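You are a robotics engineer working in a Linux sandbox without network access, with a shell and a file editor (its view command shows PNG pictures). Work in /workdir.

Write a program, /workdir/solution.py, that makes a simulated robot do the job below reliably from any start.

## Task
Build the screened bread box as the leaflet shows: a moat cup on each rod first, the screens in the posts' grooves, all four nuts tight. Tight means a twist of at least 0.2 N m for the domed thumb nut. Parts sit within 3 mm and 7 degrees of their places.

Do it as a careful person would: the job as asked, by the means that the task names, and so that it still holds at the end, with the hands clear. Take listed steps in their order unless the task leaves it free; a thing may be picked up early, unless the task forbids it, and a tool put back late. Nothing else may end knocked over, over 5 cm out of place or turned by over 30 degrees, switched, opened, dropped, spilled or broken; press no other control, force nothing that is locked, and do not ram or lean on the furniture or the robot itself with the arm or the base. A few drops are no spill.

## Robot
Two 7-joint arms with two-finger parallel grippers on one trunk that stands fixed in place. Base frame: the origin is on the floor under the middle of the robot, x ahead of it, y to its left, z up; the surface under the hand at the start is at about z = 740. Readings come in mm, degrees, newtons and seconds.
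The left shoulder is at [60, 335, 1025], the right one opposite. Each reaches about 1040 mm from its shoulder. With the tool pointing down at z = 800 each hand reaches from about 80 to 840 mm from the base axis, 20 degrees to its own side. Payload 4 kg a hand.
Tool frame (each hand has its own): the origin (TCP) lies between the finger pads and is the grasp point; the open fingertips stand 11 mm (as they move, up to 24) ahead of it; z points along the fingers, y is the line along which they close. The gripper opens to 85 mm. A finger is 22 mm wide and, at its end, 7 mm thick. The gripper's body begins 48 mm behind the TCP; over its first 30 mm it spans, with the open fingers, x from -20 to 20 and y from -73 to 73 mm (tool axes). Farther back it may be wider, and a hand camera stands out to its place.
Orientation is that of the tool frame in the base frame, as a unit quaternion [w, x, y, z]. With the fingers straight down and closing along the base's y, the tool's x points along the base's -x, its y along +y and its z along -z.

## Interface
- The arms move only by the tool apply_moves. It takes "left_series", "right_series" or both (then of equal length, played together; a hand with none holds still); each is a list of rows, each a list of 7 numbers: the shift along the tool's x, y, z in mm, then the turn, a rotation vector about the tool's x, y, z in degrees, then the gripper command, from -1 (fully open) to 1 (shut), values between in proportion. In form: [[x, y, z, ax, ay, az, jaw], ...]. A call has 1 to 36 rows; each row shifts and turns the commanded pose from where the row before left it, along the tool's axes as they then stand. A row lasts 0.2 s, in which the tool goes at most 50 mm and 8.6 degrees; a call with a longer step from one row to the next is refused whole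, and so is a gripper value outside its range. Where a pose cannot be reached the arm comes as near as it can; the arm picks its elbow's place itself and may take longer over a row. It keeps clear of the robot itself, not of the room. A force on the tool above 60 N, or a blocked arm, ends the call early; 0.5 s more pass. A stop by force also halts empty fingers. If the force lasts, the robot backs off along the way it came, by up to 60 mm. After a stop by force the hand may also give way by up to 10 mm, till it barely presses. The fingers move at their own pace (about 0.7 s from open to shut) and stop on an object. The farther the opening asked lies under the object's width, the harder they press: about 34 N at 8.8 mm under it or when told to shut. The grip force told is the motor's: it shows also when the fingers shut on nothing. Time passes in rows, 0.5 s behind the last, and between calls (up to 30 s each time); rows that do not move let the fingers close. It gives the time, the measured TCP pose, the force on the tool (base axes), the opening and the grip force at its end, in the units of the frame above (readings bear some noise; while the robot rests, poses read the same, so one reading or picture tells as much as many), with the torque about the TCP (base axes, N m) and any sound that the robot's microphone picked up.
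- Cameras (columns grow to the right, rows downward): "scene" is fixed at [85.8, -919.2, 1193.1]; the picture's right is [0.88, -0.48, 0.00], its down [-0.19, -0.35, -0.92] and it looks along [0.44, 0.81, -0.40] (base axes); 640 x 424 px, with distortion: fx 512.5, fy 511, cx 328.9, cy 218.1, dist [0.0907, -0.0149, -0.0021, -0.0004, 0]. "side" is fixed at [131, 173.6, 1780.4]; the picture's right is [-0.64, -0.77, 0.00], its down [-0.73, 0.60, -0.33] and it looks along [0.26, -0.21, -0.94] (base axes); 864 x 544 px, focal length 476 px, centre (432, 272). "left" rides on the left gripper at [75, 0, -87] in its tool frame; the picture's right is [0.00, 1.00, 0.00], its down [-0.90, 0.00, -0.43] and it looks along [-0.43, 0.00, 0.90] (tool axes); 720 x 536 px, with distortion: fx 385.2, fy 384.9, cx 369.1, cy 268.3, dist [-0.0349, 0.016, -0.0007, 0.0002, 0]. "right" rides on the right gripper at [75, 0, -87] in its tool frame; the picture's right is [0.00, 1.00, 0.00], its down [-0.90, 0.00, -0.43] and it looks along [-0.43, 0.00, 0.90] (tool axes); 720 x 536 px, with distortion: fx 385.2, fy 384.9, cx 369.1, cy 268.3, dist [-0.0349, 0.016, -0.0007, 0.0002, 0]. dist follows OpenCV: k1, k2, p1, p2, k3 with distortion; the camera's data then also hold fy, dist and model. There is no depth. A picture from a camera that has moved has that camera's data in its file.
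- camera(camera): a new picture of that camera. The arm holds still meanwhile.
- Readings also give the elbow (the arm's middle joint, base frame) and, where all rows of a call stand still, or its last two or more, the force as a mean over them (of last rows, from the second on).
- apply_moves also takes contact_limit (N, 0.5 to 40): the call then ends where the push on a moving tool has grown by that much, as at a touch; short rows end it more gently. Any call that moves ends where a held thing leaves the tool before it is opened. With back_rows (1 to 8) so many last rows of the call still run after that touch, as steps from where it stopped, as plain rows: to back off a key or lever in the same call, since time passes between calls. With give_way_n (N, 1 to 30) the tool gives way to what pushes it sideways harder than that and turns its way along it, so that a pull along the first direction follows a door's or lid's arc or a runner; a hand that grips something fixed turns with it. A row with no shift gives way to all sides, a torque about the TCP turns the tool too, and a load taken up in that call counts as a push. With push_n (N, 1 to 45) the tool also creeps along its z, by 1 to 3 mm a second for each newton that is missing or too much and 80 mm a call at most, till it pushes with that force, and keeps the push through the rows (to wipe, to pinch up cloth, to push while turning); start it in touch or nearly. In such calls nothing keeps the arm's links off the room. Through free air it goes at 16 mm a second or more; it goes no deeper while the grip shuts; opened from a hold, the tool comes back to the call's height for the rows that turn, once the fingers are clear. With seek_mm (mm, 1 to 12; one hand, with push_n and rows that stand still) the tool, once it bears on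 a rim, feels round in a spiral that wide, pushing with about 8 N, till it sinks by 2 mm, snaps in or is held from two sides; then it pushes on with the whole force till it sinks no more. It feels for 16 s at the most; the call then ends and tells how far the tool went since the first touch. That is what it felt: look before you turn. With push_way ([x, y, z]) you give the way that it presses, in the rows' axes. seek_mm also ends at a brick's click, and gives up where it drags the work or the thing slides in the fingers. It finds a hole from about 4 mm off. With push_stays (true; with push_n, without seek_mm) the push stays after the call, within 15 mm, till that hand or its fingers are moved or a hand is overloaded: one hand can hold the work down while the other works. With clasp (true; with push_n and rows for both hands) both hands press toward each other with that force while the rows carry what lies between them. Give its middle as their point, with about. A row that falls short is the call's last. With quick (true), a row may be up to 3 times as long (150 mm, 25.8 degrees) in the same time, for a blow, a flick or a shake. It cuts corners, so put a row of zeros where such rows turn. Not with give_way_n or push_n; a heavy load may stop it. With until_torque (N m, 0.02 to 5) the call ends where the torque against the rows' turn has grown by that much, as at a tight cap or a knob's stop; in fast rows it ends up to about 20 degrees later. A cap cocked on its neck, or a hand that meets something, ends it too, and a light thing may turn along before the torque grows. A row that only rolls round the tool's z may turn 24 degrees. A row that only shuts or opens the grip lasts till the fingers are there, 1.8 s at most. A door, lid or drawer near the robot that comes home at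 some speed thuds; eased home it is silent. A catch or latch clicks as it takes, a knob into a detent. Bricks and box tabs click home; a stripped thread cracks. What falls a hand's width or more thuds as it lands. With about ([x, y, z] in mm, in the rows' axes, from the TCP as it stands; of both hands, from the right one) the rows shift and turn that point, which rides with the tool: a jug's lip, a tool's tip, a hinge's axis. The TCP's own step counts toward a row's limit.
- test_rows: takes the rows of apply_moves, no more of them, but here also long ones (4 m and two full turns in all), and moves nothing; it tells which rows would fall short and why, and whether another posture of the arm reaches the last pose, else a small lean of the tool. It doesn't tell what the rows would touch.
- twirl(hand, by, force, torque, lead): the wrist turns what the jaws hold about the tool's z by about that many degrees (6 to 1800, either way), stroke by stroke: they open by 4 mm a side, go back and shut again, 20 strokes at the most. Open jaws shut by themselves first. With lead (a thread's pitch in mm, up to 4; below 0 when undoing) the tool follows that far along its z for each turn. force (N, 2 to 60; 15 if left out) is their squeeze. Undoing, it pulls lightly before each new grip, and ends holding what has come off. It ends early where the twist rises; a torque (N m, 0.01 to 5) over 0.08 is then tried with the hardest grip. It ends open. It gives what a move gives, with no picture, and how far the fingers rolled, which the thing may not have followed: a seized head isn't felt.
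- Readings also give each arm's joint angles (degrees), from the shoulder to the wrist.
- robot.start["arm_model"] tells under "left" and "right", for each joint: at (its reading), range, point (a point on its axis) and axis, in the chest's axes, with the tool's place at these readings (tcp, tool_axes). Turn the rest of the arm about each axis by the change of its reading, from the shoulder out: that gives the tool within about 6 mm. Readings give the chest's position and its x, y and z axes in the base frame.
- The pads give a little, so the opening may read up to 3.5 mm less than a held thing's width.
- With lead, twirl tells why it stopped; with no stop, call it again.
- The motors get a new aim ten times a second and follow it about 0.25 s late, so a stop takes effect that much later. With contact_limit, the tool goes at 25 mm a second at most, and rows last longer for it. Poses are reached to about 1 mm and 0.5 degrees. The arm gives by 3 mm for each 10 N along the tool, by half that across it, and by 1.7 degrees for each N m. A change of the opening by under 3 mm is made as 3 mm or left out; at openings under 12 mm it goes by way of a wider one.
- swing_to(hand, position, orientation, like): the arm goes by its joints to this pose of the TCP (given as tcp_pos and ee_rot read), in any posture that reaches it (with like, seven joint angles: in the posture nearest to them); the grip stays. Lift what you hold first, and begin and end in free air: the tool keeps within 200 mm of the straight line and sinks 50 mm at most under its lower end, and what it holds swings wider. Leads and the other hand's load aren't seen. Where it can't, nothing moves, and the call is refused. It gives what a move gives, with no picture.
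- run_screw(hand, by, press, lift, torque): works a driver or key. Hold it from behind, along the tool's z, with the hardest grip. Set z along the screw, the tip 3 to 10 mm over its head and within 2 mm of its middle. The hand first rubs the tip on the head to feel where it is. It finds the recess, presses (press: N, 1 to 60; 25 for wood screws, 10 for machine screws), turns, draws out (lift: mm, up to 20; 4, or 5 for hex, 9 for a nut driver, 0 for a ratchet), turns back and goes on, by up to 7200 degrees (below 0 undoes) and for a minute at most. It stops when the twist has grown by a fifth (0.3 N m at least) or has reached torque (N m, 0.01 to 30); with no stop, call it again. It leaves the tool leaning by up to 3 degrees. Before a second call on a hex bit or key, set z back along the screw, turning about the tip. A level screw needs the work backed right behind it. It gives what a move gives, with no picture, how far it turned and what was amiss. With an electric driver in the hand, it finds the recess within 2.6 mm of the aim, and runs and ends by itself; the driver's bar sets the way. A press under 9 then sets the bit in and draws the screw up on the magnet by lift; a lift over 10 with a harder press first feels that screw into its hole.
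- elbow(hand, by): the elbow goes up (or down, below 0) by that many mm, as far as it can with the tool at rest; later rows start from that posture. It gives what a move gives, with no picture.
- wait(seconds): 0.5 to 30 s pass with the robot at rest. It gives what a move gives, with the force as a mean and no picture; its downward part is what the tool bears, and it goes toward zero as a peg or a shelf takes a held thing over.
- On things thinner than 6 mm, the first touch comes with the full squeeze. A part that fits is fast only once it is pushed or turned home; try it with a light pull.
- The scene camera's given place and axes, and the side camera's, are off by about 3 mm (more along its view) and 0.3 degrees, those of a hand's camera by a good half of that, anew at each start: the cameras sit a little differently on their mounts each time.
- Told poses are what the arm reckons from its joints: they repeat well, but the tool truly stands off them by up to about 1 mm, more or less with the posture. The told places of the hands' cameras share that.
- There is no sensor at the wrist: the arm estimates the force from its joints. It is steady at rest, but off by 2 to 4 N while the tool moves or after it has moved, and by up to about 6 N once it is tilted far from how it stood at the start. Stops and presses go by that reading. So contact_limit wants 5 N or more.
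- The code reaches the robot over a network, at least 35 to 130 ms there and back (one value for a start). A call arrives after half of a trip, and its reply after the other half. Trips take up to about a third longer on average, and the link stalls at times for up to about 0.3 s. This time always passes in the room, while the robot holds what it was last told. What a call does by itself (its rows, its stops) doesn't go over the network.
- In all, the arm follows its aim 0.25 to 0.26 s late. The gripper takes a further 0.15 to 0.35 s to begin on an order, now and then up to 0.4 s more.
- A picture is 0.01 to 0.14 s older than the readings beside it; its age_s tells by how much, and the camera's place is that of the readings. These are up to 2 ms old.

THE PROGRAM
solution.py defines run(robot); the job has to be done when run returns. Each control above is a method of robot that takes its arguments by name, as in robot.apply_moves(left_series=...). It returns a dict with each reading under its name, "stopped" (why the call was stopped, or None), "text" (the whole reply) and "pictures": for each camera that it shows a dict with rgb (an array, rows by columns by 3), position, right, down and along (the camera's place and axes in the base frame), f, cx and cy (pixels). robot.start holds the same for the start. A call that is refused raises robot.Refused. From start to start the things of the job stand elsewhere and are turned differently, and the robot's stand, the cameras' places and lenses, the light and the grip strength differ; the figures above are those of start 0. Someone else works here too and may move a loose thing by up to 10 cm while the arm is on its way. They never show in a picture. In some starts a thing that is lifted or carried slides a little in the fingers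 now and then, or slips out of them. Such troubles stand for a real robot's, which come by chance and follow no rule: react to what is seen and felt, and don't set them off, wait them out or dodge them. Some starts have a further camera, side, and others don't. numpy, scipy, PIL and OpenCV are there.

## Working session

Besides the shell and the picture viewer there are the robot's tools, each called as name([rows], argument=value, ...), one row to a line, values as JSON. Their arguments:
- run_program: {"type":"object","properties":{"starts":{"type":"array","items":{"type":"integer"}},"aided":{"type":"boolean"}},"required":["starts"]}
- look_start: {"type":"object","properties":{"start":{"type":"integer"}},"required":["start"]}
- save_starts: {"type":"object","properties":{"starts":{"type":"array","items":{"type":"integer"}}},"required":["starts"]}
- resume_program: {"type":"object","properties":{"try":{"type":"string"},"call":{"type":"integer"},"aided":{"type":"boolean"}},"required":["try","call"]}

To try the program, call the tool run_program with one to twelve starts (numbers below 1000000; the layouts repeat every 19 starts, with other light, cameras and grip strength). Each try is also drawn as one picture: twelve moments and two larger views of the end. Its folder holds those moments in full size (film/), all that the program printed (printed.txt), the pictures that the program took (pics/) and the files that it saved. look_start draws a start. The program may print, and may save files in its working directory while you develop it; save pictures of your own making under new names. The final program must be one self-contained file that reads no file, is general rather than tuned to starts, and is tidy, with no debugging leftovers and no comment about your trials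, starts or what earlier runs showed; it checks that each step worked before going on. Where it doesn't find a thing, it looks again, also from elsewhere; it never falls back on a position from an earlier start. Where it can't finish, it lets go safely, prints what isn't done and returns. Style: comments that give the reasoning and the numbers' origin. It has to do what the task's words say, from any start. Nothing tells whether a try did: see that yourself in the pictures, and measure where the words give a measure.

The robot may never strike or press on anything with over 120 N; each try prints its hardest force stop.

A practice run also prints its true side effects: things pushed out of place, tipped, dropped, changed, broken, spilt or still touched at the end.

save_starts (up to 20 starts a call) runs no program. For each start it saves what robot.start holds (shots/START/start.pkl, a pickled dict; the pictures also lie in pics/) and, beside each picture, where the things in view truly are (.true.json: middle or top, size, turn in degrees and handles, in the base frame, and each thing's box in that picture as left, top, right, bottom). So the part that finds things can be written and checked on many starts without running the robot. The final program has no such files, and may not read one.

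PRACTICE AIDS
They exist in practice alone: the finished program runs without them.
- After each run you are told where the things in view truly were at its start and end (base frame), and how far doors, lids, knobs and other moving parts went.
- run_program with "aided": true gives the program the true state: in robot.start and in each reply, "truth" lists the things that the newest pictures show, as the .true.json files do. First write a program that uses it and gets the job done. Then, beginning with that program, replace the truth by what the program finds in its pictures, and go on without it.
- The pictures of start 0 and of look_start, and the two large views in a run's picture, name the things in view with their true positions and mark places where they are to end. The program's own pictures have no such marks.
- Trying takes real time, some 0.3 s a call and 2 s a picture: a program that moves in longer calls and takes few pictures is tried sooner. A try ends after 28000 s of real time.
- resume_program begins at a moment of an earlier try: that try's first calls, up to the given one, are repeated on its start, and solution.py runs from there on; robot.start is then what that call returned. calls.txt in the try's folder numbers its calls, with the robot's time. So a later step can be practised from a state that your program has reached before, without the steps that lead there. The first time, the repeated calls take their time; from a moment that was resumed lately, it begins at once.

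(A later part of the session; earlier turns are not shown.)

```bash
cd /workdir; cat src/c_arm.py
```

```text
# ------------------------------------------------------------------ the robot

CAMERA = frame((75, 0, -87), Y, np.array([-0.4309, 0, 0.9024]))   # in the tool frame, as told
HOME = np.array([-25.0, 12, 0, 80, 0, 88, 0])   # joints: hand high, drawn in, off to its own side
SHUT, FULL_OPENING = 0.0, 85.0
TOOL_SPREAD = np.diag([0.6] * 3 + [0.08] * 3)     # told: poses are off by up to about 1 mm
MOUNT_SPREAD = np.diag([2.0] * 3 + [0.25] * 3)    # told: a good half of 3 mm and 0.3 degrees
TRUNK, NECK = box((-200, 110), 230, (0, 1000)), box((-150, 50), 50, (1000, 1800))


def fingertip(opening):
    """How far the fingertips stand ahead of the TCP. They swing on 57 mm links: the told
    11 mm when open, 24 mm when nearly shut."""
    return np.sqrt(57 ** 2 - (opening / 2 - 5.4) ** 2) - 32.7


def finger_boxes(opening):
    tip, half = fingertip(opening), opening / 2
    boxes = []
    for s in 1, -1:
        boxes += [box(11, (s * half, s * (half + 7)), (tip - 37, tip)),
                  box(11, (s * half, s * (half + 12)), (tip - 37, tip - 8))]
    return np.array(boxes)


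def linkage_boxes(opening):
    """Knuckles and finger links: told sizes, and outlines measured in pictures of the hand."""
    tip, half, knuckle = fingertip(opening), opening / 2, 63 + opening / 8.5
    boxes = [box(20, knuckle, (-78, -56)), box(20, knuckle - 8, (-56, -48))]
    for s in 1, -1:
        boxes += [box(19, (s * (half + 1), s * (half + 22)), (tip - 56, tip - 37)),
                  beam((0, s * (half + 22), tip - 45), (0, s * (knuckle - 6), -55), 14, 8)]
    return np.array(boxes)


BODY = np.array([box(38, 38, (-170, -78)), box(44, 44, (-350, -170)),               # gripper, wrist
                 box((62, 106), 16, (-115, -76)), box((38, 75), 16, (-128, -98)),   # camera, bracket
                 box((-53, -28), 18, (-120, -78)), box((0, 85), 45, (-170, -133))])  # plug, housing


def hand_boxes(opening):
    return np.concatenate([finger_boxes(opening), linkage_boxes(opening), BODY])


class Chain:
    """The joints of one arm, reckoned for many postures at once."""

    def __init__(self, model, chest):
        self.at = np.array(model['at'], float)
        self.range = np.array(model['range'], float)
        self.points = moved(chest, np.array(model['point'], float))
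        self.axes = unit(np.array(model['axis'], float)) @ chest[:3, :3].T
        x, _, z = np.array(model['tool_axes'], float)
        self.tool = chest @ frame(model['tcp'], x, z)

    def forward(self, joints):
        """The tool's poses, and the points and axes of the joints."""
        angles = np.radians(joints - self.at)[:, :, None, None]
        pose = np.tile(np.eye(4), (len(joints), 1, 1))
        points, axes = np.empty((2, len(joints), 7, 3))
        for k, (point, axis) in enumerate(zip(self.points, self.axes)):
            points[:, k] = pose[:, :3, :3] @ point + pose[:, :3, 3]
            axes[:, k] = pose[:, :3, :3] @ axis
            cross = np.cross(np.eye(3), axis)
            pose[:, :3, :3] = pose[:, :3, :3] @ (np.eye(3) + np.sin(angles[:, k]) * cross
                                                 + (1 - np.cos(angles[:, k])) * (cross @ cross))
            pose[:, :3, 3] = points[:, k] - pose[:, :3, :3] @ point
        return pose @ self.tool, points, axes

    def toward(self, joints, goal, damping=1e-3):
        """One least-motion step toward the goal, which is how the arm's own controller moves,
        and the miss before it (mm; a radian counts as 300 mm)."""
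        pose, points, axes = self.forward(joints)
        spin = Rotation.from_matrix(goal[:3, :3] @ pose[:, :3, :3].transpose(0, 2, 1)).as_rotvec()
        miss = np.concatenate([(goal[:3, 3] - pose[:, :3, 3]) / 300, spin], 1)
        columns = np.concatenate([np.cross(axes, pose[:, None, :3, 3] - points) / 300, axes], 2)
        square = columns.transpose(0, 2, 1) @ columns + damping * np.eye(6)
        step = (columns @ np.linalg.solve(square, miss[..., None]))[..., 0]
        step /= np.maximum(1, 2 * abs(step).max(1, keepdims=True))
        return joints + np.degrees(step), 300 * np.linalg.norm(miss, axis=1)

    def ease(self, joints):
        """Degrees left to the nearest joint limit, or to the upright upper arm, near which
        the shoulder would have to spin."""
        room = np.minimum(joints - self.range[:, 0], self.range[:, 1] - joints).min(-1)
        return np.minimum(room, joints[..., 1] + 3)

    def postures(self, goal):
        """A spread of postures for a pose, with shoulder and wrist bent the same way as at
        home, so that a swing between any two needs no flip."""
        low, high = (-100, 10, -130, 60, -90, 40, -170), (70, 80, 130, 110, 90, 100, 170)
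        joints = np.random.default_rng(0).uniform(low, high, (70, 7))
        for damping in [3e-2] * 10 + [1e-4] * 10:
            joints, miss = self.toward(joints, goal, damping)
        joints = wrap(joints)
        return joints[(miss < 1) & (self.ease(joints) > 3) & (joints[:, 5] > 0) & (abs(joints[:, 0]) < 125)]

    def follow(self, joints, poses):
        """The postures that the arm would pass along the poses, and the least ease on the way."""
        trace, ease = [], self.ease(joints)
        for goal in poses:
            for _ in range(3):
                joints, miss = self.toward(joints, goal)
            ease = np.minimum(ease, np.where(miss < 2, self.ease(joints), -miss))
            trace.append(joints)
        return np.array(trace), ease

    def links(self, joints):
        """Forearm and upper arm (its outer two thirds) as boxes 90 mm thick."""
        _, points, _ = self.forward(joints)
        shoulder, elbow, wrist = points[:, 1], points[:, 3], points[:, 5]
        return np.stack([beam(elbow, wrist, 45, 45), beam((2 * shoulder + elbow) / 3, elbow, 45, 45)], 1)


class Arm:
    """One arm: its readings, its moves and its camera."""

    def __init__(self, robot, name, state):
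        self.robot, self.name, self.state = robot, name, state
        x, _, z = np.array(state['chest axes'], float)
        self.chain = Chain(state['arm_model'][name], frame(state['chest position'], x, z))
        self.side = 1 if name == 'left' else -1
        self.aim = self.pose             # where the present command holds the tool, on average
        self.opening = self.width        # the commanded opening
        self.link = self.last_seen = Link(self.pose, TOOL_SPREAD)   # the true pose, as pictures tell it
        self.mount = Link(CAMERA, MOUNT_SPREAD)
        self.other = None
        # The room that the parked arm takes, with 30 mm to spare.
        self.parked = np.concatenate([placed(self.chain.forward(HOME[None])[0][0], hand_boxes(FULL_OPENING)),
                                      self.chain.links(HOME[None])[0]])
        self.parked[:, 4] += 30

    @property
    def pose(self):
        w, x, y, z = self.state[self.name + '_ee_rot']
        pose = shift(*self.state[self.name + '_tcp_pos'])
        pose[:3, :3] = Rotation.from_quat([x, y, z, w]).as_matrix()
        return pose

    @property
    def joints(self):
        return np.array(self.state[self.name + '_joint angles'], float)

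    @property
    def width(self):
        return min(self.state[self.name + '_width'], FULL_OPENING)

    def boxes(self):
        return np.concatenate([placed(self.link.pose, hand_boxes(self.width)),
                               self.chain.links(self.joints[None])[0]])

    def holds(self, width):
        """Whether something that thick is between the shut fingers; the pads give a little."""
        return self.opening == SHUT and -3.5 < self.width - width < 2.5

    def call(self, control, **arguments):
        before, reply = self.pose, getattr(self.robot, control)(**arguments)
        self.state.update(reply)
        self.link = Link(self.link.pose @ inv(before) @ self.pose, TOOL_SPREAD)
        return reply['stopped']

    def look(self):
        picture = self.robot.camera(camera=self.name)['pictures'][self.name]
        # The camera's place is told more finely than the tool's.
        told, last = frame(picture['position'], picture['right'], picture['along']) @ inv(CAMERA), self.last_seen
        self.link = self.last_seen = Link(told, TOOL_SPREAD)
        if np.linalg.norm(difference(told, last.expected)) < 40:     # near by, it is off by the same
            self.link.pose = last.pose @ inv(last.expected) @ told
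        return Shot(picture, self)

    def aim_for(self, pose):
        """What to command so that the tool truly comes to a pose near by."""
        return self.pose @ inv(self.link.pose) @ pose

    def move(self, *goals, opening=None, mm=40, degrees=8, **limits):
        """Goes straight from goal to goal. Returns why it stopped early, or None."""
        if opening is not None:
            self.opening = opening
        poses = [self.aim]
        for goal in goals:
            poses += steps(poses[-1], goal, mm, degrees)
        rows = [[*map(float, difference(inv(a) @ b, np.eye(4))), 1 - 2 * float(self.opening) / FULL_OPENING]
                for a, b in zip(poses, poses[1:])]
        for first in range(0, len(rows), 36):
            stopped = self.call('apply_moves', **{self.name + '_series': rows[first:first + 36]}, **limits)
            if stopped:
                self.aim = self.pose
                if 'line' in stopped:    # the commanded pose stays on the rows' line
                    fine = [p for a, b in zip(poses, poses[1:]) for p in steps(a, b, 0.2, 0.2)]
                    self.aim = fine[nearest(fine, self.aim)]
                return stopped
        # Each move ends about 0.4 mm off at random; a miss well beyond that is there to stay.
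        miss = difference(self.pose, poses[-1])
        self.aim = nudged(poses[-1], miss * np.where(abs(miss) > 1.3, 1, 0.3))
        return None

    def go(self, *goals, **options):
        """A move through free air, which has to arrive."""
        stopped = self.move(*goals, **options)
        miss = difference(self.pose, goals[-1])
        if stopped or np.linalg.norm(miss[:3]) > 6 or np.linalg.norm(miss[3:]) > 3:
            raise Trouble(f'the {self.name} hand did not arrive: {stopped or miss.round(1)}')

    def follow(self, route, force):
        """Goes slowly along a route close to things. A touch of that force is trouble."""
        for pose, opening in route:
            self.go(pose, opening=opening, mm=8, degrees=2, contact_limit=force)

    def grip(self, opening):
        self.move(self.aim, opening=opening)

    def feel(self):
        """Feels round on a rim for the hole, and pushes down into it."""
        self.call('apply_moves', **{self.name + '_series': [[0, 0, 0, 0, 0, 0, 1]] * 3},
                  push_n=8, seek_mm=3, push_way=(-self.pose[2, :3]).tolist())
        self.aim = self.pose

    def swing(self, joints):
        """Goes by the joints to a posture; in two halves where the whole swing is refused."""
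        goal = self.chain.forward(joints[None])[0][0]
        x, y, z, w = map(float, Rotation.from_matrix(goal[:3, :3]).as_quat())
        try:
            stopped = self.call('swing_to', hand=self.name, position=goal[:3, 3].tolist(),
                                orientation=[w, x, y, z], like=joints.tolist())
        except self.robot.Refused as refusal:
            if abs(joints - self.joints).max() < 25:
                raise Trouble(f'the {self.name} arm cannot swing: {refusal}')
            self.swing((self.joints + joints) / 2)
            return self.swing(joints)
        self.aim = self.pose if stopped else goal
        if stopped:
            raise Trouble(f'the {self.name} arm was stopped in a swing: {stopped}')
```

```bash
cd /workdir; cat src/d_sight.py
```

```text
# ------------------------------------------------------------------ measuring in pictures

# Range of hue (degrees), range of saturation and least value, wide enough for the cameras' casts.
COLOURS = {'wood': ((8, 29), (0.22, 1), 0.1), 'pine': ((28, 41), (0.3, 0.62), 0.5),
           'brass': ((30, 70), (0.4, 1), 0.1), 'teal': ((172, 210), (0.2, 1), 0.05),
           'card': ((10, 72), (0, 0.25), 0.3), 'table': ((50, 145), (0.07, 0.3), 0.3)}
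TABLE_TINT = np.array([0.89, 1, 0.86])     # red, green and blue of the table top, mean of many cameras


def coloured(rgb, colour):
    hue, saturation, value = cv2.split(cv2.cvtColor(rgb, cv2.COLOR_RGB2HSV))
    (low, high), (pale, deep), dark = COLOURS[colour]
    return (hue > low) & (hue < high) & (saturation >= pale) & (saturation <= deep) & (value > dark)


def spread_of(shifts, turns, pivot=np.eye(4)):
    """By how much a pose may be off: the standard deviations of shifts along the axes of a pivot
    frame and of turns about them. Each column is one such motion, in the pose's own frame."""
    axes, lever = pivot[:3, :3], np.cross(np.eye(3), pivot[:3, 3])
    motions = np.block([[axes, np.radians(lever @ axes)], [np.zeros((3, 3)), axes]])
    return motions * np.r_[np.broadcast_to(shifts, 3), np.broadcast_to(turns, 3)]


def sliding(shape, mm, degrees):
    """The spread of a thing on a level support. A cup's turn cannot be seen."""
    return spread_of((mm, mm, 0.3), (0.1, 0.1, degrees if shape.period else 0.01))


class Link:
    """A pose relative to the link before it in a chain, with where it is expected and its spread."""

    def __init__(self, pose, spread):
        self.pose, self.expected, self.spread = pose, pose, spread


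def chained(links):
    """The pose of each link of a chain in the base frame."""
    return list(itertools.accumulate((link.pose for link in links), np.matmul))


class Thing:
    """A thing that lies on the table, sits on another thing, or is held by an arm."""

    def __init__(self, shape, pose, spread, carrier=None):
        self.shape, self.link, self.carrier = shape, Link(pose, spread), carrier

    def links(self, shot=None):
        if self.carrier is None:
            return [self.link]
        held_then = shot is not None and self.carrier in shot.tools
        return [shot.tools[self.carrier] if held_then else self.carrier.link, self.link]

    @property
    def pose(self):
        return chained(self.links())[-1]

    def boxes(self, shot=None):
        return placed(chained(self.links(shot))[-1], self.shape.boxes)


class Shot:
    """A hand camera's picture, with the arms as they stood."""

    def __init__(self, picture, arm):
        self.focal = np.array([picture['f'], picture['fy']])
        self.centre, self.distortion = np.array([picture['cx'], picture['cy']]), picture['dist']
        self.tools = {each: each.link for each in (arm, arm.other)}
        self.links = [arm.link, arm.mount]
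        self.arms = np.concatenate([placed(arm.link.pose, hand_boxes(arm.width)[:-len(BODY)]), arm.other.boxes()])
        self.rgb = picture['rgb']
        # The lens blurs light, not pixel values: only with the gamma undone do edges lie true.
        self.light = cv2.GaussianBlur((self.rgb.astype(np.float32) / 255) ** 2.2, (0, 0), 0.6)

    @property
    def pose(self):
        return chained(self.links)[-1]

    def project(self, points):
        """Pixels of points, and whether they lie in the picture."""
        local = moved(inv(self.pose), points)
        xy = np.clip(local[..., :2] / np.maximum(local[..., 2:], 1), -2, 2)
        k1, k2, p1, p2, k3 = self.distortion
        r2 = (xy ** 2).sum(-1, keepdims=True)
        xy = xy * (1 + r2 * (k1 + r2 * (k2 + r2 * k3)) + 2 * xy @ [[p2], [p1]]) + r2 * [p2, p1]
        pixels = xy * self.focal + self.centre
        inside = (pixels > 3) & (pixels < np.array(self.rgb.shape[1::-1]) - 4)
        return pixels, inside.all(-1) & (local[..., 2] > 20)

    def colour_at(self, colour, points):
        """For a grid of points: whether the picture has the colour there, and whether it shows them."""
        rgb = cv2.GaussianBlur(self.rgb, (3, 3), 0).astype(np.float32) / 255
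        table = rgb[coloured(rgb, 'table')][::20]
        if len(table) > 1000:        # the table top serves to take out the camera's colour cast
            rgb *= TABLE_TINT / np.median(table / table[:, 1:2], 0)
        mask = coloured(rgb, colour)
        pixels, inside = self.project(points)
        coarse = points[::6, ::6]
        free = ~hidden(self.pose[:3, 3], coarse.reshape(-1, 3), self.arms).reshape(coarse.shape[:2])
        shown = inside & free.repeat(6, 0).repeat(6, 1)[:len(points), :points.shape[1]]
        return sample(mask.astype(np.float32), pixels) * shown, shown


def sample(image, pixels):
    return cv2.remap(image, pixels.astype(np.float32), None, cv2.INTER_LINEAR, borderMode=cv2.BORDER_REPLICATE)


class Sighting:
    """The edges of one thing that should show in one shot, and for each of their samples the
    strongest edges that the picture has within reach (pixels) across it."""

    def __init__(self, thing, shot, screening, reach):
        links, camera = thing.links(shot), shot.pose
        pose, eye = chained(links)[-1], camera[:3, 3]
        edges = placed(pose, thing.shape.edges)
        facing = (edges[:, 2:4] @ (eye - edges[:, 0])[..., None])[..., 0] > 0
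        keep = np.where(edges[:, 4, 0] > 0, facing[:, 0] != facing[:, 1], facing.any(1))
        keep[keep] = shot.project(edges[keep, 0])[1]
        keep[keep] = ~hidden(eye, edges[keep, 0], screening)
        points, ways = edges[keep, 0], edges[keep, 1]
        self.thing, self.shot, self.index, self.count = thing, shot, np.flatnonzero(keep), len(points)
        if not self.count:
            return
        self.pixels = shot.project(points)[0]
        run = shot.project(points + ways)[0] - self.pixels
        along = unit(run)
        self.across = along[:, ::-1] * (1, -1)
        # Samples that crowd within 4 pixels, or lie on an inner crease, count for less.
        self.share = np.minimum(np.linalg.norm(run, axis=1) * 0.7, 1) * np.where(facing[keep].all(1), 0.5, 1)
        self.offsets, self.strengths = self.peaks(along, reach)

        # How each sample moves across its edge (pixels) with each link of the two chains.
        slope = np.column_stack([((shot.project(points + 0.1 * axis)[0] - self.pixels) * self.across).sum(1)
                                 for axis in (X, Y, Z)]) * 10
        self.slopes = {}
        for sign, chain in (1, links), (-1, shot.links):
            for link, at in zip(chain, chained(chain)):
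                block = np.hstack([slope @ at[:3, :3], np.radians(np.cross(points - at[:3, 3], slope)) @ at[:3, :3]])
                self.slopes[link] = self.slopes.get(link, 0) + sign * block

    def peaks(self, along, reach):
        ticks = np.arange(-reach - 1, reach + 1.1, 0.5)
        line = self.pixels[:, None] + ticks[:, None] * self.across[:, None]
        strips = [sample(self.shot.light, line + side * along[:, None]) for side in (-1.5, 0, 1.5)]
        mean = sum(strips) / 3
        rise = np.linalg.norm(mean[:, 2:] - mean[:, :-2], axis=2)
        slant = np.linalg.norm(strips[2] - strips[0], axis=2)[:, 2:-2] / 3
        left, middle, right = rise[:, :-2], rise[:, 1:-1], rise[:, 2:]
        power = np.where((middle > left) & (middle >= right), np.maximum(middle - 1.5 * slant, 0), 0)
        where = ticks[2:-2] + 0.25 * (left - right) / np.minimum(left - 2 * middle + right, -1e-6)
        power *= 9 * (mean[:, 2:-2].mean(2) + 0.003) ** -0.75       # so that edges in shade count alike
        best = np.argsort(-power, axis=1)[:, :2 + int(reach) // 2]
        power = np.take_along_axis(power, best, 1)
        return np.take_along_axis(where, best, 1), power ** 2 / (power ** 2 + 1)   # grain gives about 0.25

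    def pull(self, moves, blur):
        """For samples moved by so many pixels: how well each sits on an edge, and where that is."""
        weights = self.strengths * np.exp(-0.5 * ((self.offsets - moves[..., None]) / blur) ** 2)
        return weights.max(-1), (weights * self.offsets).sum(-1) / (weights.sum(-1) + 1e-9)


def sightings(things, shots, others, reach):
    found = []
    for shot in shots:
        screening = np.concatenate([shot.arms, solid({*things, *others}, shot)])
        found += [Sighting(thing, shot, screening, reach) for thing in things]
    return [each for each in found if each.count > 3]


def agreement(seen):
    """The share of the edges in view that the pictures bear out."""
    total = sum(each.share.sum() for each in seen)
    return sum(each.share @ each.pull(np.zeros(1), 1.0)[0] for each in seen) / (total + 3)


def evidence(seen, thing=None):
    """How many edge samples, of all or of one thing, are borne out beyond chance. A few don't count."""
    return sum(each.share @ (each.pull(np.zeros(1), 1.0)[0] - each.thing.shape.chance)
               for each in seen if thing in (None, each.thing)) - 3


def top_evidence(seen):
    """The same for the top outline alone, which shows a post's grooves far better than its sides do."""
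    return sum(each.share * each.thing.shape.edges[each.index, 4, 1] @ (each.pull(np.zeros(1), 1.0)[0] - 0.4)
               for each in seen)


def step_link(link, change):
    link.pose = link.pose @ nudged(np.eye(4), change)


def search(link, things, shots, others, spread):
    """Moves a link to where the things' edges match best, within about spread."""
    seen = sightings(things, shots, others, 18)
    if not seen:
        return
    slopes = [each.slopes[link] @ spread for each in seen]
    tries = np.random.default_rng(0).normal(size=(300, 6)) * np.linspace(0, 1.3, 300)[:, None]
    for blur, kept in (2.5, 40), (2.0, 20), (1.5, 20), (1.2, 10), (1.0, 10), (0.8, 1):
        normal, pull, score = np.eye(6), 0, -0.5 * (tries ** 2).sum(1)
        for each, slope in zip(seen, slopes):
            match, target = each.pull(tries @ slope.T, blur)
            weight = each.share * match / (match + 0.1)
            normal = normal + (weight[:, None] * slope.T) @ slope
            pull, score = pull + (weight * target) @ slope, score + match @ each.share
        tries = np.linalg.solve(normal, pull[..., None])[np.argsort(-score)[:kept], :, 0]
    step_link(link, spread @ tries[0])


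def relocate(link, things, shots, others, spread):
    """A search from where the link was last seen and from where it is expected. As long as the
    match is poor, it starts again from farther off."""
    jumps = np.random.default_rng(0).normal(size=(14, 6)) @ spread.T
    starts = [link.pose] + [link.expected] * int(np.linalg.norm(difference(link.pose, link.expected)) > 2)
    results = []
    for link.pose in starts + [link.pose @ nudged(np.eye(4), jump * min(k / 3, 2.5)) for k, jump in enumerate(jumps, 1)]:
        search(link, things, shots, others, spread)
        seen = sightings(things, shots, others, 3)
        results.append((evidence(seen), link.pose, agreement(seen)))
        if len(results) >= len(starts) and max(result[2] for result in results) > 0.45:
            break
    link.pose = max(results, key=lambda result: result[0])[1]


def fit(things, shots, others=(), blurs=(1.5, 1.0, 0.7)):
    """Adjusts things, tools and camera mounts together so that the things' edges fall on the
    pictures' edges, each within its spread. Returns the sightings as they then are."""
    for blur in blurs:
        seen = sightings(things, shots, others, 2 + 2 * blur)
        links = list(dict.fromkeys(link for each in seen for link in each.slopes))
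        if not links:
            return seen
        columns = [np.concatenate([6 * links.index(link) + np.arange(6) for link in each.slopes]) for each in seen]
        slopes = [np.hstack(list(each.slopes.values())) for each in seen]
        stiffness = block_diag(*(inv(link.spread @ link.spread.T) for link in links))
        back = np.concatenate([difference(inv(link.pose) @ link.expected, np.eye(4)) for link in links])
        change = np.zeros(len(back))
        for _ in range(4):
            normal, pull = stiffness.copy(), stiffness @ back
            for each, slope, column in zip(seen, slopes, columns):
                match, target = each.pull(slope @ change[column], blur)
                weight = each.share * match / (match + 0.1)     # a sample is good to about a pixel
                normal[np.ix_(column, column)] += (weight * slope.T) @ slope
                pull[column] += (weight * target) @ slope
            change = np.linalg.solve(normal, pull)
        for link, part in zip(links, change.reshape(-1, 6)):
            step_link(link, part)
    return sightings(things, shots, others, 3)


# ------------------------------------------------------------------ finding things

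def colour_map(colour, z, shots, middle, reach, step):
    """A level grid, and the share of the shots that have the colour at each of its points.
    The shots agree only on what truly lies at that height."""
    xs, ys = (np.arange(m - r, m + r, step) for m, r in zip(middle, np.broadcast_to(reach, 2)))
    grid = np.stack(np.meshgrid(xs, ys, [z], indexing='ij'), -1)[:, :, 0]
    votes, views = np.sum([shot.colour_at(colour, grid) for shot in shots], 0, dtype=np.float32)
    return grid, votes / (views + 0.5)


def spot(shape, foot, shots, middle, reach, count):
    """The likeliest rough poses of an upright thing, by its patch of colour, with their scores."""
    colour, length, width, height = shape.patch
    step, band = (3, 12) if width > 30 else (1.5, 5)
    grid, shares = colour_map(colour, foot + height, shots, middle, np.add(reach, length), step)

    def outside(x, y, yaw):
        c, s = np.cos(np.radians(yaw)), np.sin(np.radians(yaw))
        square = np.maximum(abs(c * x + s * y) - length, abs(c * y - s * x) - width)
        return np.hypot(x, y) - length if shape.round else square

    half = int((1.5 * length + band) / step)
    x, y = np.mgrid[-half:half + 1, -half:half + 1] * step
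    best, yaws = np.full((2, *shares.shape), -1, np.float32)
    for yaw in [0] if shape.round else np.arange(0, 90 if length == width else 180, min(100 / length, 10)):
        out = outside(x, y, yaw)
        inner, outer = (out < 0) & (out > -2 * band), (out > 0) & (out < band)
        score = cv2.filter2D(shares, -1, inner / inner.sum() - outer / outer.sum(), borderType=cv2.BORDER_CONSTANT)
        yaws[score > best], best = yaw, np.maximum(best, score)
    found = []
    while len(found) < count and best.max() > 0.15:
        peak = np.unravel_index(best.argmax(), best.shape)
        found.append((upright(grid[peak] - height * Z, yaws[peak]), best[peak]))
        best[outside(*(grid - grid[peak])[..., :2].transpose(2, 0, 1), yaws[peak]) < 6] = -1
    return found


def settle(thing, mm):
    """Expects a thing to stand level where it was last seen, give or take so many mm."""
    link = thing.link
    link.expected = upright((*link.pose[:2, 3], link.expected[2, 3]), yaw_of(link.pose))
    link.spread = sliding(thing.shape, mm, 50 * mm / thing.shape.patch[1])


def find(shape, foot, shots, others, middle, reach, count=1):
    """Up to count things of a shape that stand at the height foot, away from the others."""
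    _, length, width, _ = shape.patch
    rough, ranked = spread_of((max(2.5, length / 12), 2.5, 0.1), (0.01, 0.01, min(100 / length, 8))), []
    for pose, colour in spot(shape, foot, shots, middle, reach, 2 * count + 12) if count else []:
        for extra in range(0, shape.period or 1, 90 if length == width else 180):
            thing = Thing(shape, pose @ turn(Z, extra), rough)
            if clearance(thing.boxes()[None], solid(others))[0] < -4:
                break
            search(thing.link, [thing], shots, others, rough)
            found = evidence(sightings([thing], shots, others, 3))
            if found < 0:
                break
            ranked.append((colour * found, thing))
    found = []
    for _, thing in sorted(ranked, key=lambda entry: -entry[0]):
        if len(found) < count and clearance(thing.boxes()[None], solid(found))[0] > -2:
            settle(thing, 5)
            found.append(thing)
    return found


def find_grooves(post, shots, others):
    """Gives a post that stands free the quarter turn that its top shows."""
    start, ranked = post.link.pose, []
    for quarter in range(4):
        post.link.pose = start @ turn(Z, 90 * quarter)
        search(post.link, [post], shots, others, sliding(POST, 2, 6))
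        ranked.append((top_evidence(sightings([post], shots, others, 3)), post.link.pose))
    post.link.pose = max(ranked, key=lambda entry: entry[0])[1]


def solid(things, shot=None):
    return np.concatenate([np.empty((0, 5, 3))] + [thing.boxes(shot) for thing in things])


def stands(shots, plinth):
    """Boxes for the two card stands behind the work, from where their bases begin. The taller
    one is 265 mm high and its top edge hangs 28 mm behind the front of its base."""
    x, y = plinth.pose[:2, 3]
    grid, shares = colour_map('card', TABLE + 3, shots, (x + 260, y), (170, 400), 5)
    bases = cv2.morphologyEx((shares > 0.45).astype(np.uint8), cv2.MORPH_OPEN, np.ones((3, 9), np.uint8))
    fronts = np.where(bases, grid[..., 0], np.inf).min(0).reshape(8, -1).min(1)
    # The outer strips go on beyond the table, where the room's floor has the colour of card.
    fronts[[0, -1]] = fronts[[1, -2]]
    fronts = np.minimum(fronts, np.median(fronts) + 20)
    return np.reshape([box((front + 15, front + 300), (y - 400 + 100 * k, y - 300 + 100 * k), (TABLE, TABLE + 275))
                       for k, front in enumerate(fronts) if np.isfinite(front)], (-1, 5, 3))
```

```bash
cd /workdir; cat src/e_steps.py src/f_plan.py
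```

```text
# ------------------------------------------------------------------ the leaflet's steps

OVER_RODS = TABLE + ROD_TIP + 20     # parts are carried with their underside at this height
HIGH = OVER_RODS + 35                # and from this TCP height on the fingers are as high


class Grip:
    """A way to hold a part. take and leave are lists of (tool pose in the part's frame, opening):
    take leads from the pose for the close look to the shut fingers, and leave frees them from
    the part on its seat. The part is carried in the pose hold, and it is width thick there."""

    def __init__(self, hold, width, take, leave, cost=0.0):
        self.hold, self.width, self.take, self.leave, self.cost = hold, width, take, leave, cost


def pinch(hold, width, opening, rise, cost=0.0, up_later=Z):
    """A grip from above: straight down onto the part, and straight up off it."""
    return Grip(hold, width, [(shift(z=rise) @ hold, opening), (hold, opening), (hold, SHUT)],
                [(hold, opening), (shift(*rise * up_later) @ hold, opening)], cost)


def at_edge(edge, side, skew, height, tilt, gap, depth):
    """A tool pose for a board's edge, with one finger over it and one under it. The lower pad
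    passes the edge at height, slopes down by tilt and reaches depth beyond the edge, at an angle
    of skew. edge is a frame on the lower edge whose x points into the board."""
    pad = edge @ shift(z=height) @ turn(Y, tilt) @ turn(Z, skew)
    return pad @ frame((depth - abs(skew) / 8 - fingertip(gap), 0, gap / 2), side * Y, X)


def board_grips(shape, thickness, leave):
    """A board lies on a riser only 22 mm high, and the hand is 146 mm across its fingers. So the
    hand comes in sloping by 30 degrees, and levels out as it raises the edge and shuts.
    The rows are height, tilt, opening and depth. Grips off the middle are for more reach."""
    take = [(60, 30, 36, -25), (-2, 30, 36, -15), (-2, 30, 36, 20), (12, 25, thickness + 19, 26),
            (24, 19, thickness + 13, 26), (35, 12, thickness + 7, 26), (35, 12, SHUT, 26), (70, 0, SHUT, 26)]
    grips = []
    for bearing, side, (aside, skew) in itertools.product(range(0, shape.period, 90), (1, -1),
                                                          ((0, 0), (33, 0), (-33, 0), (30, -15), (-30, 15))):
        at = functools.partial(at_edge, turn(Z, bearing) @ shift(-(85 if bearing % 180 else 105), aside), side, skew)
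        routes = [[(at(height, tilt * (1 + abs(skew) / 200), max(opening, thickness), depth), opening)
                   for height, tilt, opening, depth in rows] for rows in (take, leave)]
        grips.append(Grip(at(0, 0, thickness, 22), thickness, *routes, abs(aside) / 4))
    return grips


class Step:
    """Parts of one shape: the height they wait at, their seats on the plinth, the height over
    the table where they meet the rods or grooves, how far short of the seat they are let go,
    and from how steeply above the free hand may watch that."""

    def __init__(self, shape, foot, seats, grips, entry=ROD_TIP, short=0.0, elevations=(25, 40, 55)):
        self.shape, self.foot, self.seats, self.grips = shape, TABLE + foot, seats, grips
        self.entry, self.short, self.elevations = entry - seats[0][2, 3], short, elevations


def on_rods(height, yaws=(0, 0, 0, 0)):
    return [upright((*rod, height), yaw) for rod, yaw in zip(RODS, yaws)]


# The stack over the table: plinth 16, cup 32, floor 8, post 105, roof 8.
CUP_SEAT, FLOOR_SEAT, POST_SEAT, ROOF_SEAT, NUT_SEAT = np.cumsum([PLINTH_TOP, 32, 8, 105, 8])

# A rod comes up through the cup by 133 mm, so the hand leans out of its way and takes the hub
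# with the corner of its fingertips.
CUPS = Step(CUP, 0, on_rods(CUP_SEAT), [pinch(shift(z=19) @ downward(0, 39) @ shift(-11, 0, -24), 16, 30, 45)])
# Level, the hand would reach the table before the floor board its seat: it slopes and opens, and
# the board sinks down the rods on the lower finger.
FLOOR_GRIPS = board_grips(FLOOR, 12.7, [(34, 0, 20, 22), (22, 11, 20, 22), (13, 17, 26, 22), (5, 23, 31, 22),
                                        (-4, 29, 36, 22), (-4, 29, 36, -20), (60, 29, 36, -50)])
FLOORS = Step(FLOOR, 22, [shift(z=FLOOR_SEAT)], FLOOR_GRIPS, short=38, elevations=(45, 55))
POSTS = Step(POST, 0, on_rods(POST_SEAT, (180, 90, 0, -90)),
             [pinch(shift(z=97) @ downward(yaw, lean), 22, 36, 55, abs(lean) / 10)
              for yaw in (0, 90, 180, 270) for lean in (0, 15, 30, -15)])
# A hand that leans steeply takes a screen higher and beyond its middle, so as to clear the next
# screen in the rack and then the nearer rod.
SCREEN_GRIPS = [pinch(shift(beyond, 0, height) @ downward(0, lean), 6, 20, 50, abs(lean) / 6)
                for lean, beyond, height in ((0, 0, 104), (20, 0, 104), (-20, 0, 104), (-45, -15, 112.5))]
LONG_SCREENS = Step(LONG_SCREEN, 6, [shift(0, y, POST_SEAT) for y in (70, -70)], SCREEN_GRIPS, ROOF_SEAT)
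SHORT_SCREENS = Step(SHORT_SCREEN, 6, [upright((x, 0, POST_SEAT), 90) for x in (90, -90)], SCREEN_GRIPS, ROOF_SEAT)
# The lower finger is in the way for the roof's last 12 mm; it slides down the rods by itself.
ROOF_GRIPS = board_grips(ROOF, 8, [(9, 0, 16, 22), (9, 0, 16, -25), (70, 0, 16, -35)])
ROOFS = Step(ROOF, 22, [shift(z=ROOF_SEAT)], ROOF_GRIPS, short=12, elevations=(45, 55))
# A nut slides onto its rod till it is 6 mm over the roof. The pads meet it 9 mm from their ends.
NUTS = Step(NUT, 0, on_rods(NUT_SEAT),
            [pinch(shift(z=11 + abs(lean) / 9) @ downward(0, lean) @ shift(z=-15), 26, 38, 50, abs(lean) / 8)
             for lean in (0, 15, -15, 30, -30)], short=6)
LEAFLET = CUPS, FLOORS, POSTS, LONG_SCREENS, SHORT_SCREENS, ROOFS, NUTS
BOARDS, SCREENS = (FLOORS, ROOFS), (LONG_SCREENS, SHORT_SCREENS)

# For setting a part down on a free spot of the table: the grips, and how it is to stand there.
# A fallen post is taken near one end with the hand leaning by 45 degrees; leaning the other way,
# the hand then stands it up on its other end.
SET_ASIDE = {CUP: ([pinch(shift(z=19 + abs(lean) / 6) @ downward(0, lean) @ shift(z=-24), 16, 30, 45, abs(lean) / 10)
                    for lean in (0, 20, -20, -35)], np.eye(4)),
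             NUT: (NUTS.grips, np.eye(4)), POST: (POSTS.grips, np.eye(4)),
             FALLEN_POST: ([pinch(shift(-32, 0, 11) @ downward(180, -45) @ shift(z=-22), 22, 40, 55, up_later=-X)],
                           shift(-11, 0, 52.5) @ turn(Y, 90))}


# ------------------------------------------------------------------ planning

def raised(pose, z):
    return at_height(pose, max(pose[2, 3], z))


def along(poses, mm, degrees):
    return [poses[0]] + [pose for a, b in zip(poses, poses[1:]) for pose in steps(a, b, mm, degrees)]


# A route is a list of (tool pose, opening). These are the routes for a grip and a pose of its part.

def taking(grip, pose):
    route = [(pose @ tool, opening) for tool, opening in grip.take]
    return [(raised(route[0][0], HIGH), route[0][1]), *route, (raised(pose, OVER_RODS) @ grip.hold, SHUT)]


def leaving(grip, pose):
    route = [(pose @ tool, opening) for tool, opening in grip.leave]
    return [*route, (raised(route[-1][0], HIGH), route[-1][1])]


def placing(grip, pose, short=0.0):
    return [(over @ grip.hold, grip.width) for over in (raised(pose, OVER_RODS), shift(z=short) @ pose)] \
        + leaving(grip, pose)


def giving(grip, pose):
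    return [(pose @ grip.hold, 36), (pose @ grip.hold @ shift(z=-60), 36)]


def receiving(grip, pose):
    return giving(grip, pose)[::-1]


def carrying(start, end, long_way):
    """Poses from start to end at the height of the higher one, turning the short way round or the long."""
    first, last = raised(start, end[2, 3]), raised(end, start[2, 3])
    change = difference(last, first)
    if long_way:
        change[3:] -= 360 * unit(change[3:])
    return [start] + [nudged(first, change * k / 6) for k in range(7)] + [end]


def room(route, obstacles):
    """The least gap of the hand along a route. The fingers have to work close to things, so 5 mm
    are added to theirs, and the table (the first obstacle) is left out."""
    least = np.inf
    for (a, _), (b, opening) in zip(route, route[1:]):
        boxes = placed(along([a, b], 20, 15), hand_boxes(opening))
        least = min(least, clearance(boxes[:, :4], obstacles[1:], 20).min() + 5,
                    clearance(boxes[:, 4:], obstacles, 20).min())
    return least


def strain(arm, poses):
    """A quick guess at how awkward poses are: by how far the wrist, 310 mm behind the TCP, is out
    of its easy range from the shoulder or over on the other arm's side, and by how far the hand
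    points back at the shoulder."""
    poses = np.array(poses)
    wrist = poses[:, :3, 3] - 310 * poses[:, :3, 2]
    reach, across = wrist - arm.chain.points[1], np.maximum(30 - arm.side * wrist[:, 1], 0)
    distance = np.linalg.norm(reach, axis=1)
    backward = -(unit(reach) * poses[:, :3, 2]).sum(1)
    return (np.maximum(abs(distance - 540) - 130, 0) / 6 + across / 25 + np.maximum(backward - 0.3, 0) * 30).max()


def swing_room(arm, start, end, obstacles):
    joints = np.linspace(start, end, int(abs(end - start).max() / 6) + 2)
    hand = placed(arm.chain.forward(joints)[0], hand_boxes(arm.opening))
    return min(clearance(hand, obstacles).min(), clearance(arm.chain.links(joints), obstacles).min())


def posture_for(arm, poses, obstacles):
    """The posture at the first pose, open to a swing from home, from which the arm gets through
    all the poses best, and the degrees that it then has to spare."""
    joints = arm.chain.postures(poses[0])
    if len(joints):
        trace, ease = arm.chain.follow(joints, along(poses, 40, 8))
        for k in np.argsort(-np.minimum(ease, 30) + abs(joints - arm.joints).max(1) / 40)[:5]:
            if ease[k] > 0 and clearance(arm.chain.links(trace[::2, k]), obstacles).min() > 10 \
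                    and swing_room(arm, HOME, joints[k], obstacles) > 10:
                return joints[k], ease[k]
    return None, -np.inf


# A part's way has one leg, or several where it is handed over. An end of a leg has the hand's
# route, the part's pose, and the obstacles. spin is the share of that pose which only tells
# apart turns that look alike.
End = collections.namedtuple('End', 'route pose obstacles spin part seat cost', defaults=(np.eye(4), None, None, 0))
Leg = collections.namedtuple('Leg', 'arm grip origin goal long_way joints worth')


def plan_leg(arms, grips, origins, goals, doubts):
    """The best leg from one of the origins to one of the goals, or None. doubts counts the
    troubles that each arm has had with each grip."""
    def options(grip, ends):
        for end in ends:
            route = end.route(grip, end.pose)
            poses = [pose for pose, _ in route]
            costs = {arm: strain(arm, poses) for arm in arms}
            gap = room(route, end.obstacles) if min(costs.values()) < 25 else 0
            if gap > 2:
                yield end, poses, {arm: cost + end.cost + 10 - min(gap, 15) / 1.5 for arm, cost in costs.items()}

    ranked = []
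    for grip in grips:
        takes = list(options(grip, origins))
        places = takes and list(options(grip, goals))
        for (origin, take, take_cost), (goal, place, place_cost) in itertools.product(takes, places):
            angle = np.degrees(np.arccos(np.clip((np.sum(take[-1][:3, :3] * place[0][:3, :3]) - 1) / 2, -1, 1)))
            for arm, long_way in itertools.product(arms, {False, angle > 110 and tilt_of(goal.pose) < 1}):
                cost = grip.cost + 5 * doubts[arm, grip] + take_cost[arm] + place_cost[arm]
                ranked.append((cost + abs(360 * long_way - angle) / 40, (arm, grip, origin, goal, long_way), take, place))
    ranked.sort(key=lambda entry: entry[0])

    known = {}

    def reachable(arm, poses):
        if (arm, id(poses)) not in known:
            joints = arm.chain.postures(poses[0])
            known[arm, id(poses)] = clearance(placed(poses, BODY), arm.other.parked).min() > 0 \
                and len(joints) and arm.chain.follow(joints, along(poses, 40, 8))[1].max() > 3
        return known[arm, id(poses)]

    best, tries = None, collections.Counter()
    for cost, choice, take, place in ranked:
        arm, grip, origin, goal, long_way = choice
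        keys = (arm, id(take)), (arm, id(place))
        if best and 5 - cost < best.worth or tries.total() > 400:
            break
        # Few tries with each take and each place leave time for quite other ways.
        if max(tries[key] for key in keys) >= 3 or not (reachable(arm, take) and reachable(arm, place)):
            continue
        tries.update(keys)
        carry, load = carrying(take[-1], place[0], long_way), origin.part.shape.boxes
        gaps = clearance(placed(along(carry, 30, 10) @ inv(grip.hold), load), goal.obstacles)
        if room([(pose, grip.width) for pose in carry], goal.obstacles) < 8 or gaps.min() < min(8, *gaps[[0, -1]]) - 1:
            continue
        around = np.concatenate([origin.obstacles, placed(origin.pose, load), arm.other.parked])
        joints, ease = posture_for(arm, take + carry + place, around)
        worth = min(ease, 15) / 3 - cost
        if ease > 3 and (best is None or worth > best.worth):
            best = Leg(*choice, joints, worth)
    return best


def station(yaw):
    """Where a board is handed over: above all else, and far enough out for the two wrists, which
    are nearer to the shoulders when the hands meet at a right angle than when they face each other."""
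    return upright((760 if yaw % 90 else 600, 0, 1140), yaw)


def after_giving(leg):
    """The origins for the other hand, which takes the part over at the end of a leg."""
    arm, grip, part = leg.arm, leg.grip, leg.origin.part
    take, hold = [pose for pose, _ in leg.origin.route(grip, leg.origin.pose)], leg.goal.pose @ grip.hold
    trace, _ = arm.chain.follow(leg.joints[None], along(take + carrying(take[-1], hold, leg.long_way), 40, 8))
    obstacles = np.concatenate([leg.goal.obstacles, placed(hold, hand_boxes(36)), arm.chain.links(trace[-1])[0]])
    return [End(receiving, leg.goal.pose @ spin, obstacles, spin, part) for spin in part.shape.spins]


def plan_way(arms, step, origins, goals, doubts):
    """The fewest legs that bring a part to a seat, or None. A level hand cannot turn a board by
    a quarter, so a board may pass from hand to hand, once or twice."""
    stations = [[End(giving, station(yaw) @ spin, goals[0].obstacles) for spin in step.shape.spins]
                for yaw in range(0, step.shape.period, 45) if step in BOARDS]
    fronts = [([], [arm], origins) for arm in arms] if stations else [([], arms, origins)]
    for handovers in range(3):
        ways = [legs + [plan_leg(hands, step.grips, ends, goals, doubts)] for legs, hands, ends in fronts]
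        ways = [legs for legs in ways if legs[-1]]
        if ways or handovers == 2:
            return max(ways, key=lambda legs: sum(leg.worth for leg in legs), default=None)
        onward = [(legs, plan_leg(hands, step.grips, ends, meeting, doubts))
                  for legs, hands, ends in fronts for meeting in stations]
        fronts = [(legs + [leg], [leg.arm.other], after_giving(leg)) for legs, leg in onward if leg]


STROKE_ROW = 7.2     # degrees; a row may turn by 8.6


def stroking(nut_pose, grip, sweep):
    """The hand's poses in one stroke that turns a nut clockwise. They keep the height of a nut
    2 mm over its seat, and the pads are long enough for all the others."""
    return [at_height(nut_pose, TABLE + NUT_SEAT + 2) @ turn(Z, -angle) @ grip.hold
            for angle in np.arange(0, sweep + 1, STROKE_ROW)]


def plan_strokes(arms, nut, obstacles, doubts):
    """The arm and its posture, and the grip, spin and sweep for tightening a nut. A stroke turns
    the nut's star by whole points, so that the pads always meet it alike."""
    ranked = []
    for grip, spin, sweep in itertools.product(NUTS.grips, NUT.spins, (108, 72)):
        poses = stroking(upright(nut.pose[:3, 3], yaw_of(nut.pose)) @ spin, grip, sweep)[::5]
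        poses = [raised(poses[0], HIGH + 10), *poses, *poses[::-1]]
        gap = room([(pose, 38) for pose in poses], obstacles)
        ranked += [(grip.cost * 2 + 5 * doubts[arm, grip] + strain(arm, poses) - min(gap, 15) / 1.5 - sweep / 12,
                    poses, arm, (grip, spin, sweep)) for arm in arms if gap > 3]
    found = []
    for cost, poses, arm, stroke in sorted(ranked, key=lambda entry: entry[0])[:80]:
        joints, ease = posture_for(arm, poses, np.concatenate([obstacles, arm.other.parked]))
        if ease > 4 and clearance(placed(poses, BODY), arm.other.parked).min() > 0:
            found.append((min(ease, 20) / 2 - cost, (arm, joints, *stroke)))
        if len(found) == 8:
            break
    if not found:
        raise Trouble('no hand finds room to turn a nut')
    return max(found, key=lambda entry: entry[0])[1]


def viewpoint(helper, points, blind, elevations, screening, obstacles):
    """A posture from which the helper's camera sees the points well, and sees them across the
    directions blind, along which other views tell little."""
    middle, ranked = points.mean(0), []
    size = np.linalg.norm(points - middle, axis=1).max()
    for bearing, elevation, extra in itertools.product(range(0, 360, 15), elevations, (0, 70)):
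        # The camera looks 25.5 degrees off the tool. The points go 10 degrees off the picture's
        # middle, away from the fingers.
        tool = downward(bearing, 90 - elevation - 15.5)
        sight = turn(Z, bearing)[:3, :3] @ (np.cos(np.radians(elevation)), 0, -np.sin(np.radians(elevation)))
        eye = middle - sight * (190 + size + extra)
        tool = shift(*eye) @ tool @ shift(*-CAMERA[:3, 3])
        cost = strain(helper, [tool])
        if cost < 16 and clearance(placed([tool], hand_boxes(FULL_OPENING)), obstacles)[0] > 30:
            shown = 1 - hidden(eye, points, screening).mean()
            ranked.append((shown * np.prod(1 - (blind @ sight) ** 2) - extra / 500 - cost / 50, tool))
    for _, tool in sorted(ranked, key=lambda entry: -entry[0])[:25]:
        joints, _ = posture_for(helper, [tool], obstacles)
        if joints is not None:
            return joints
    return None
```

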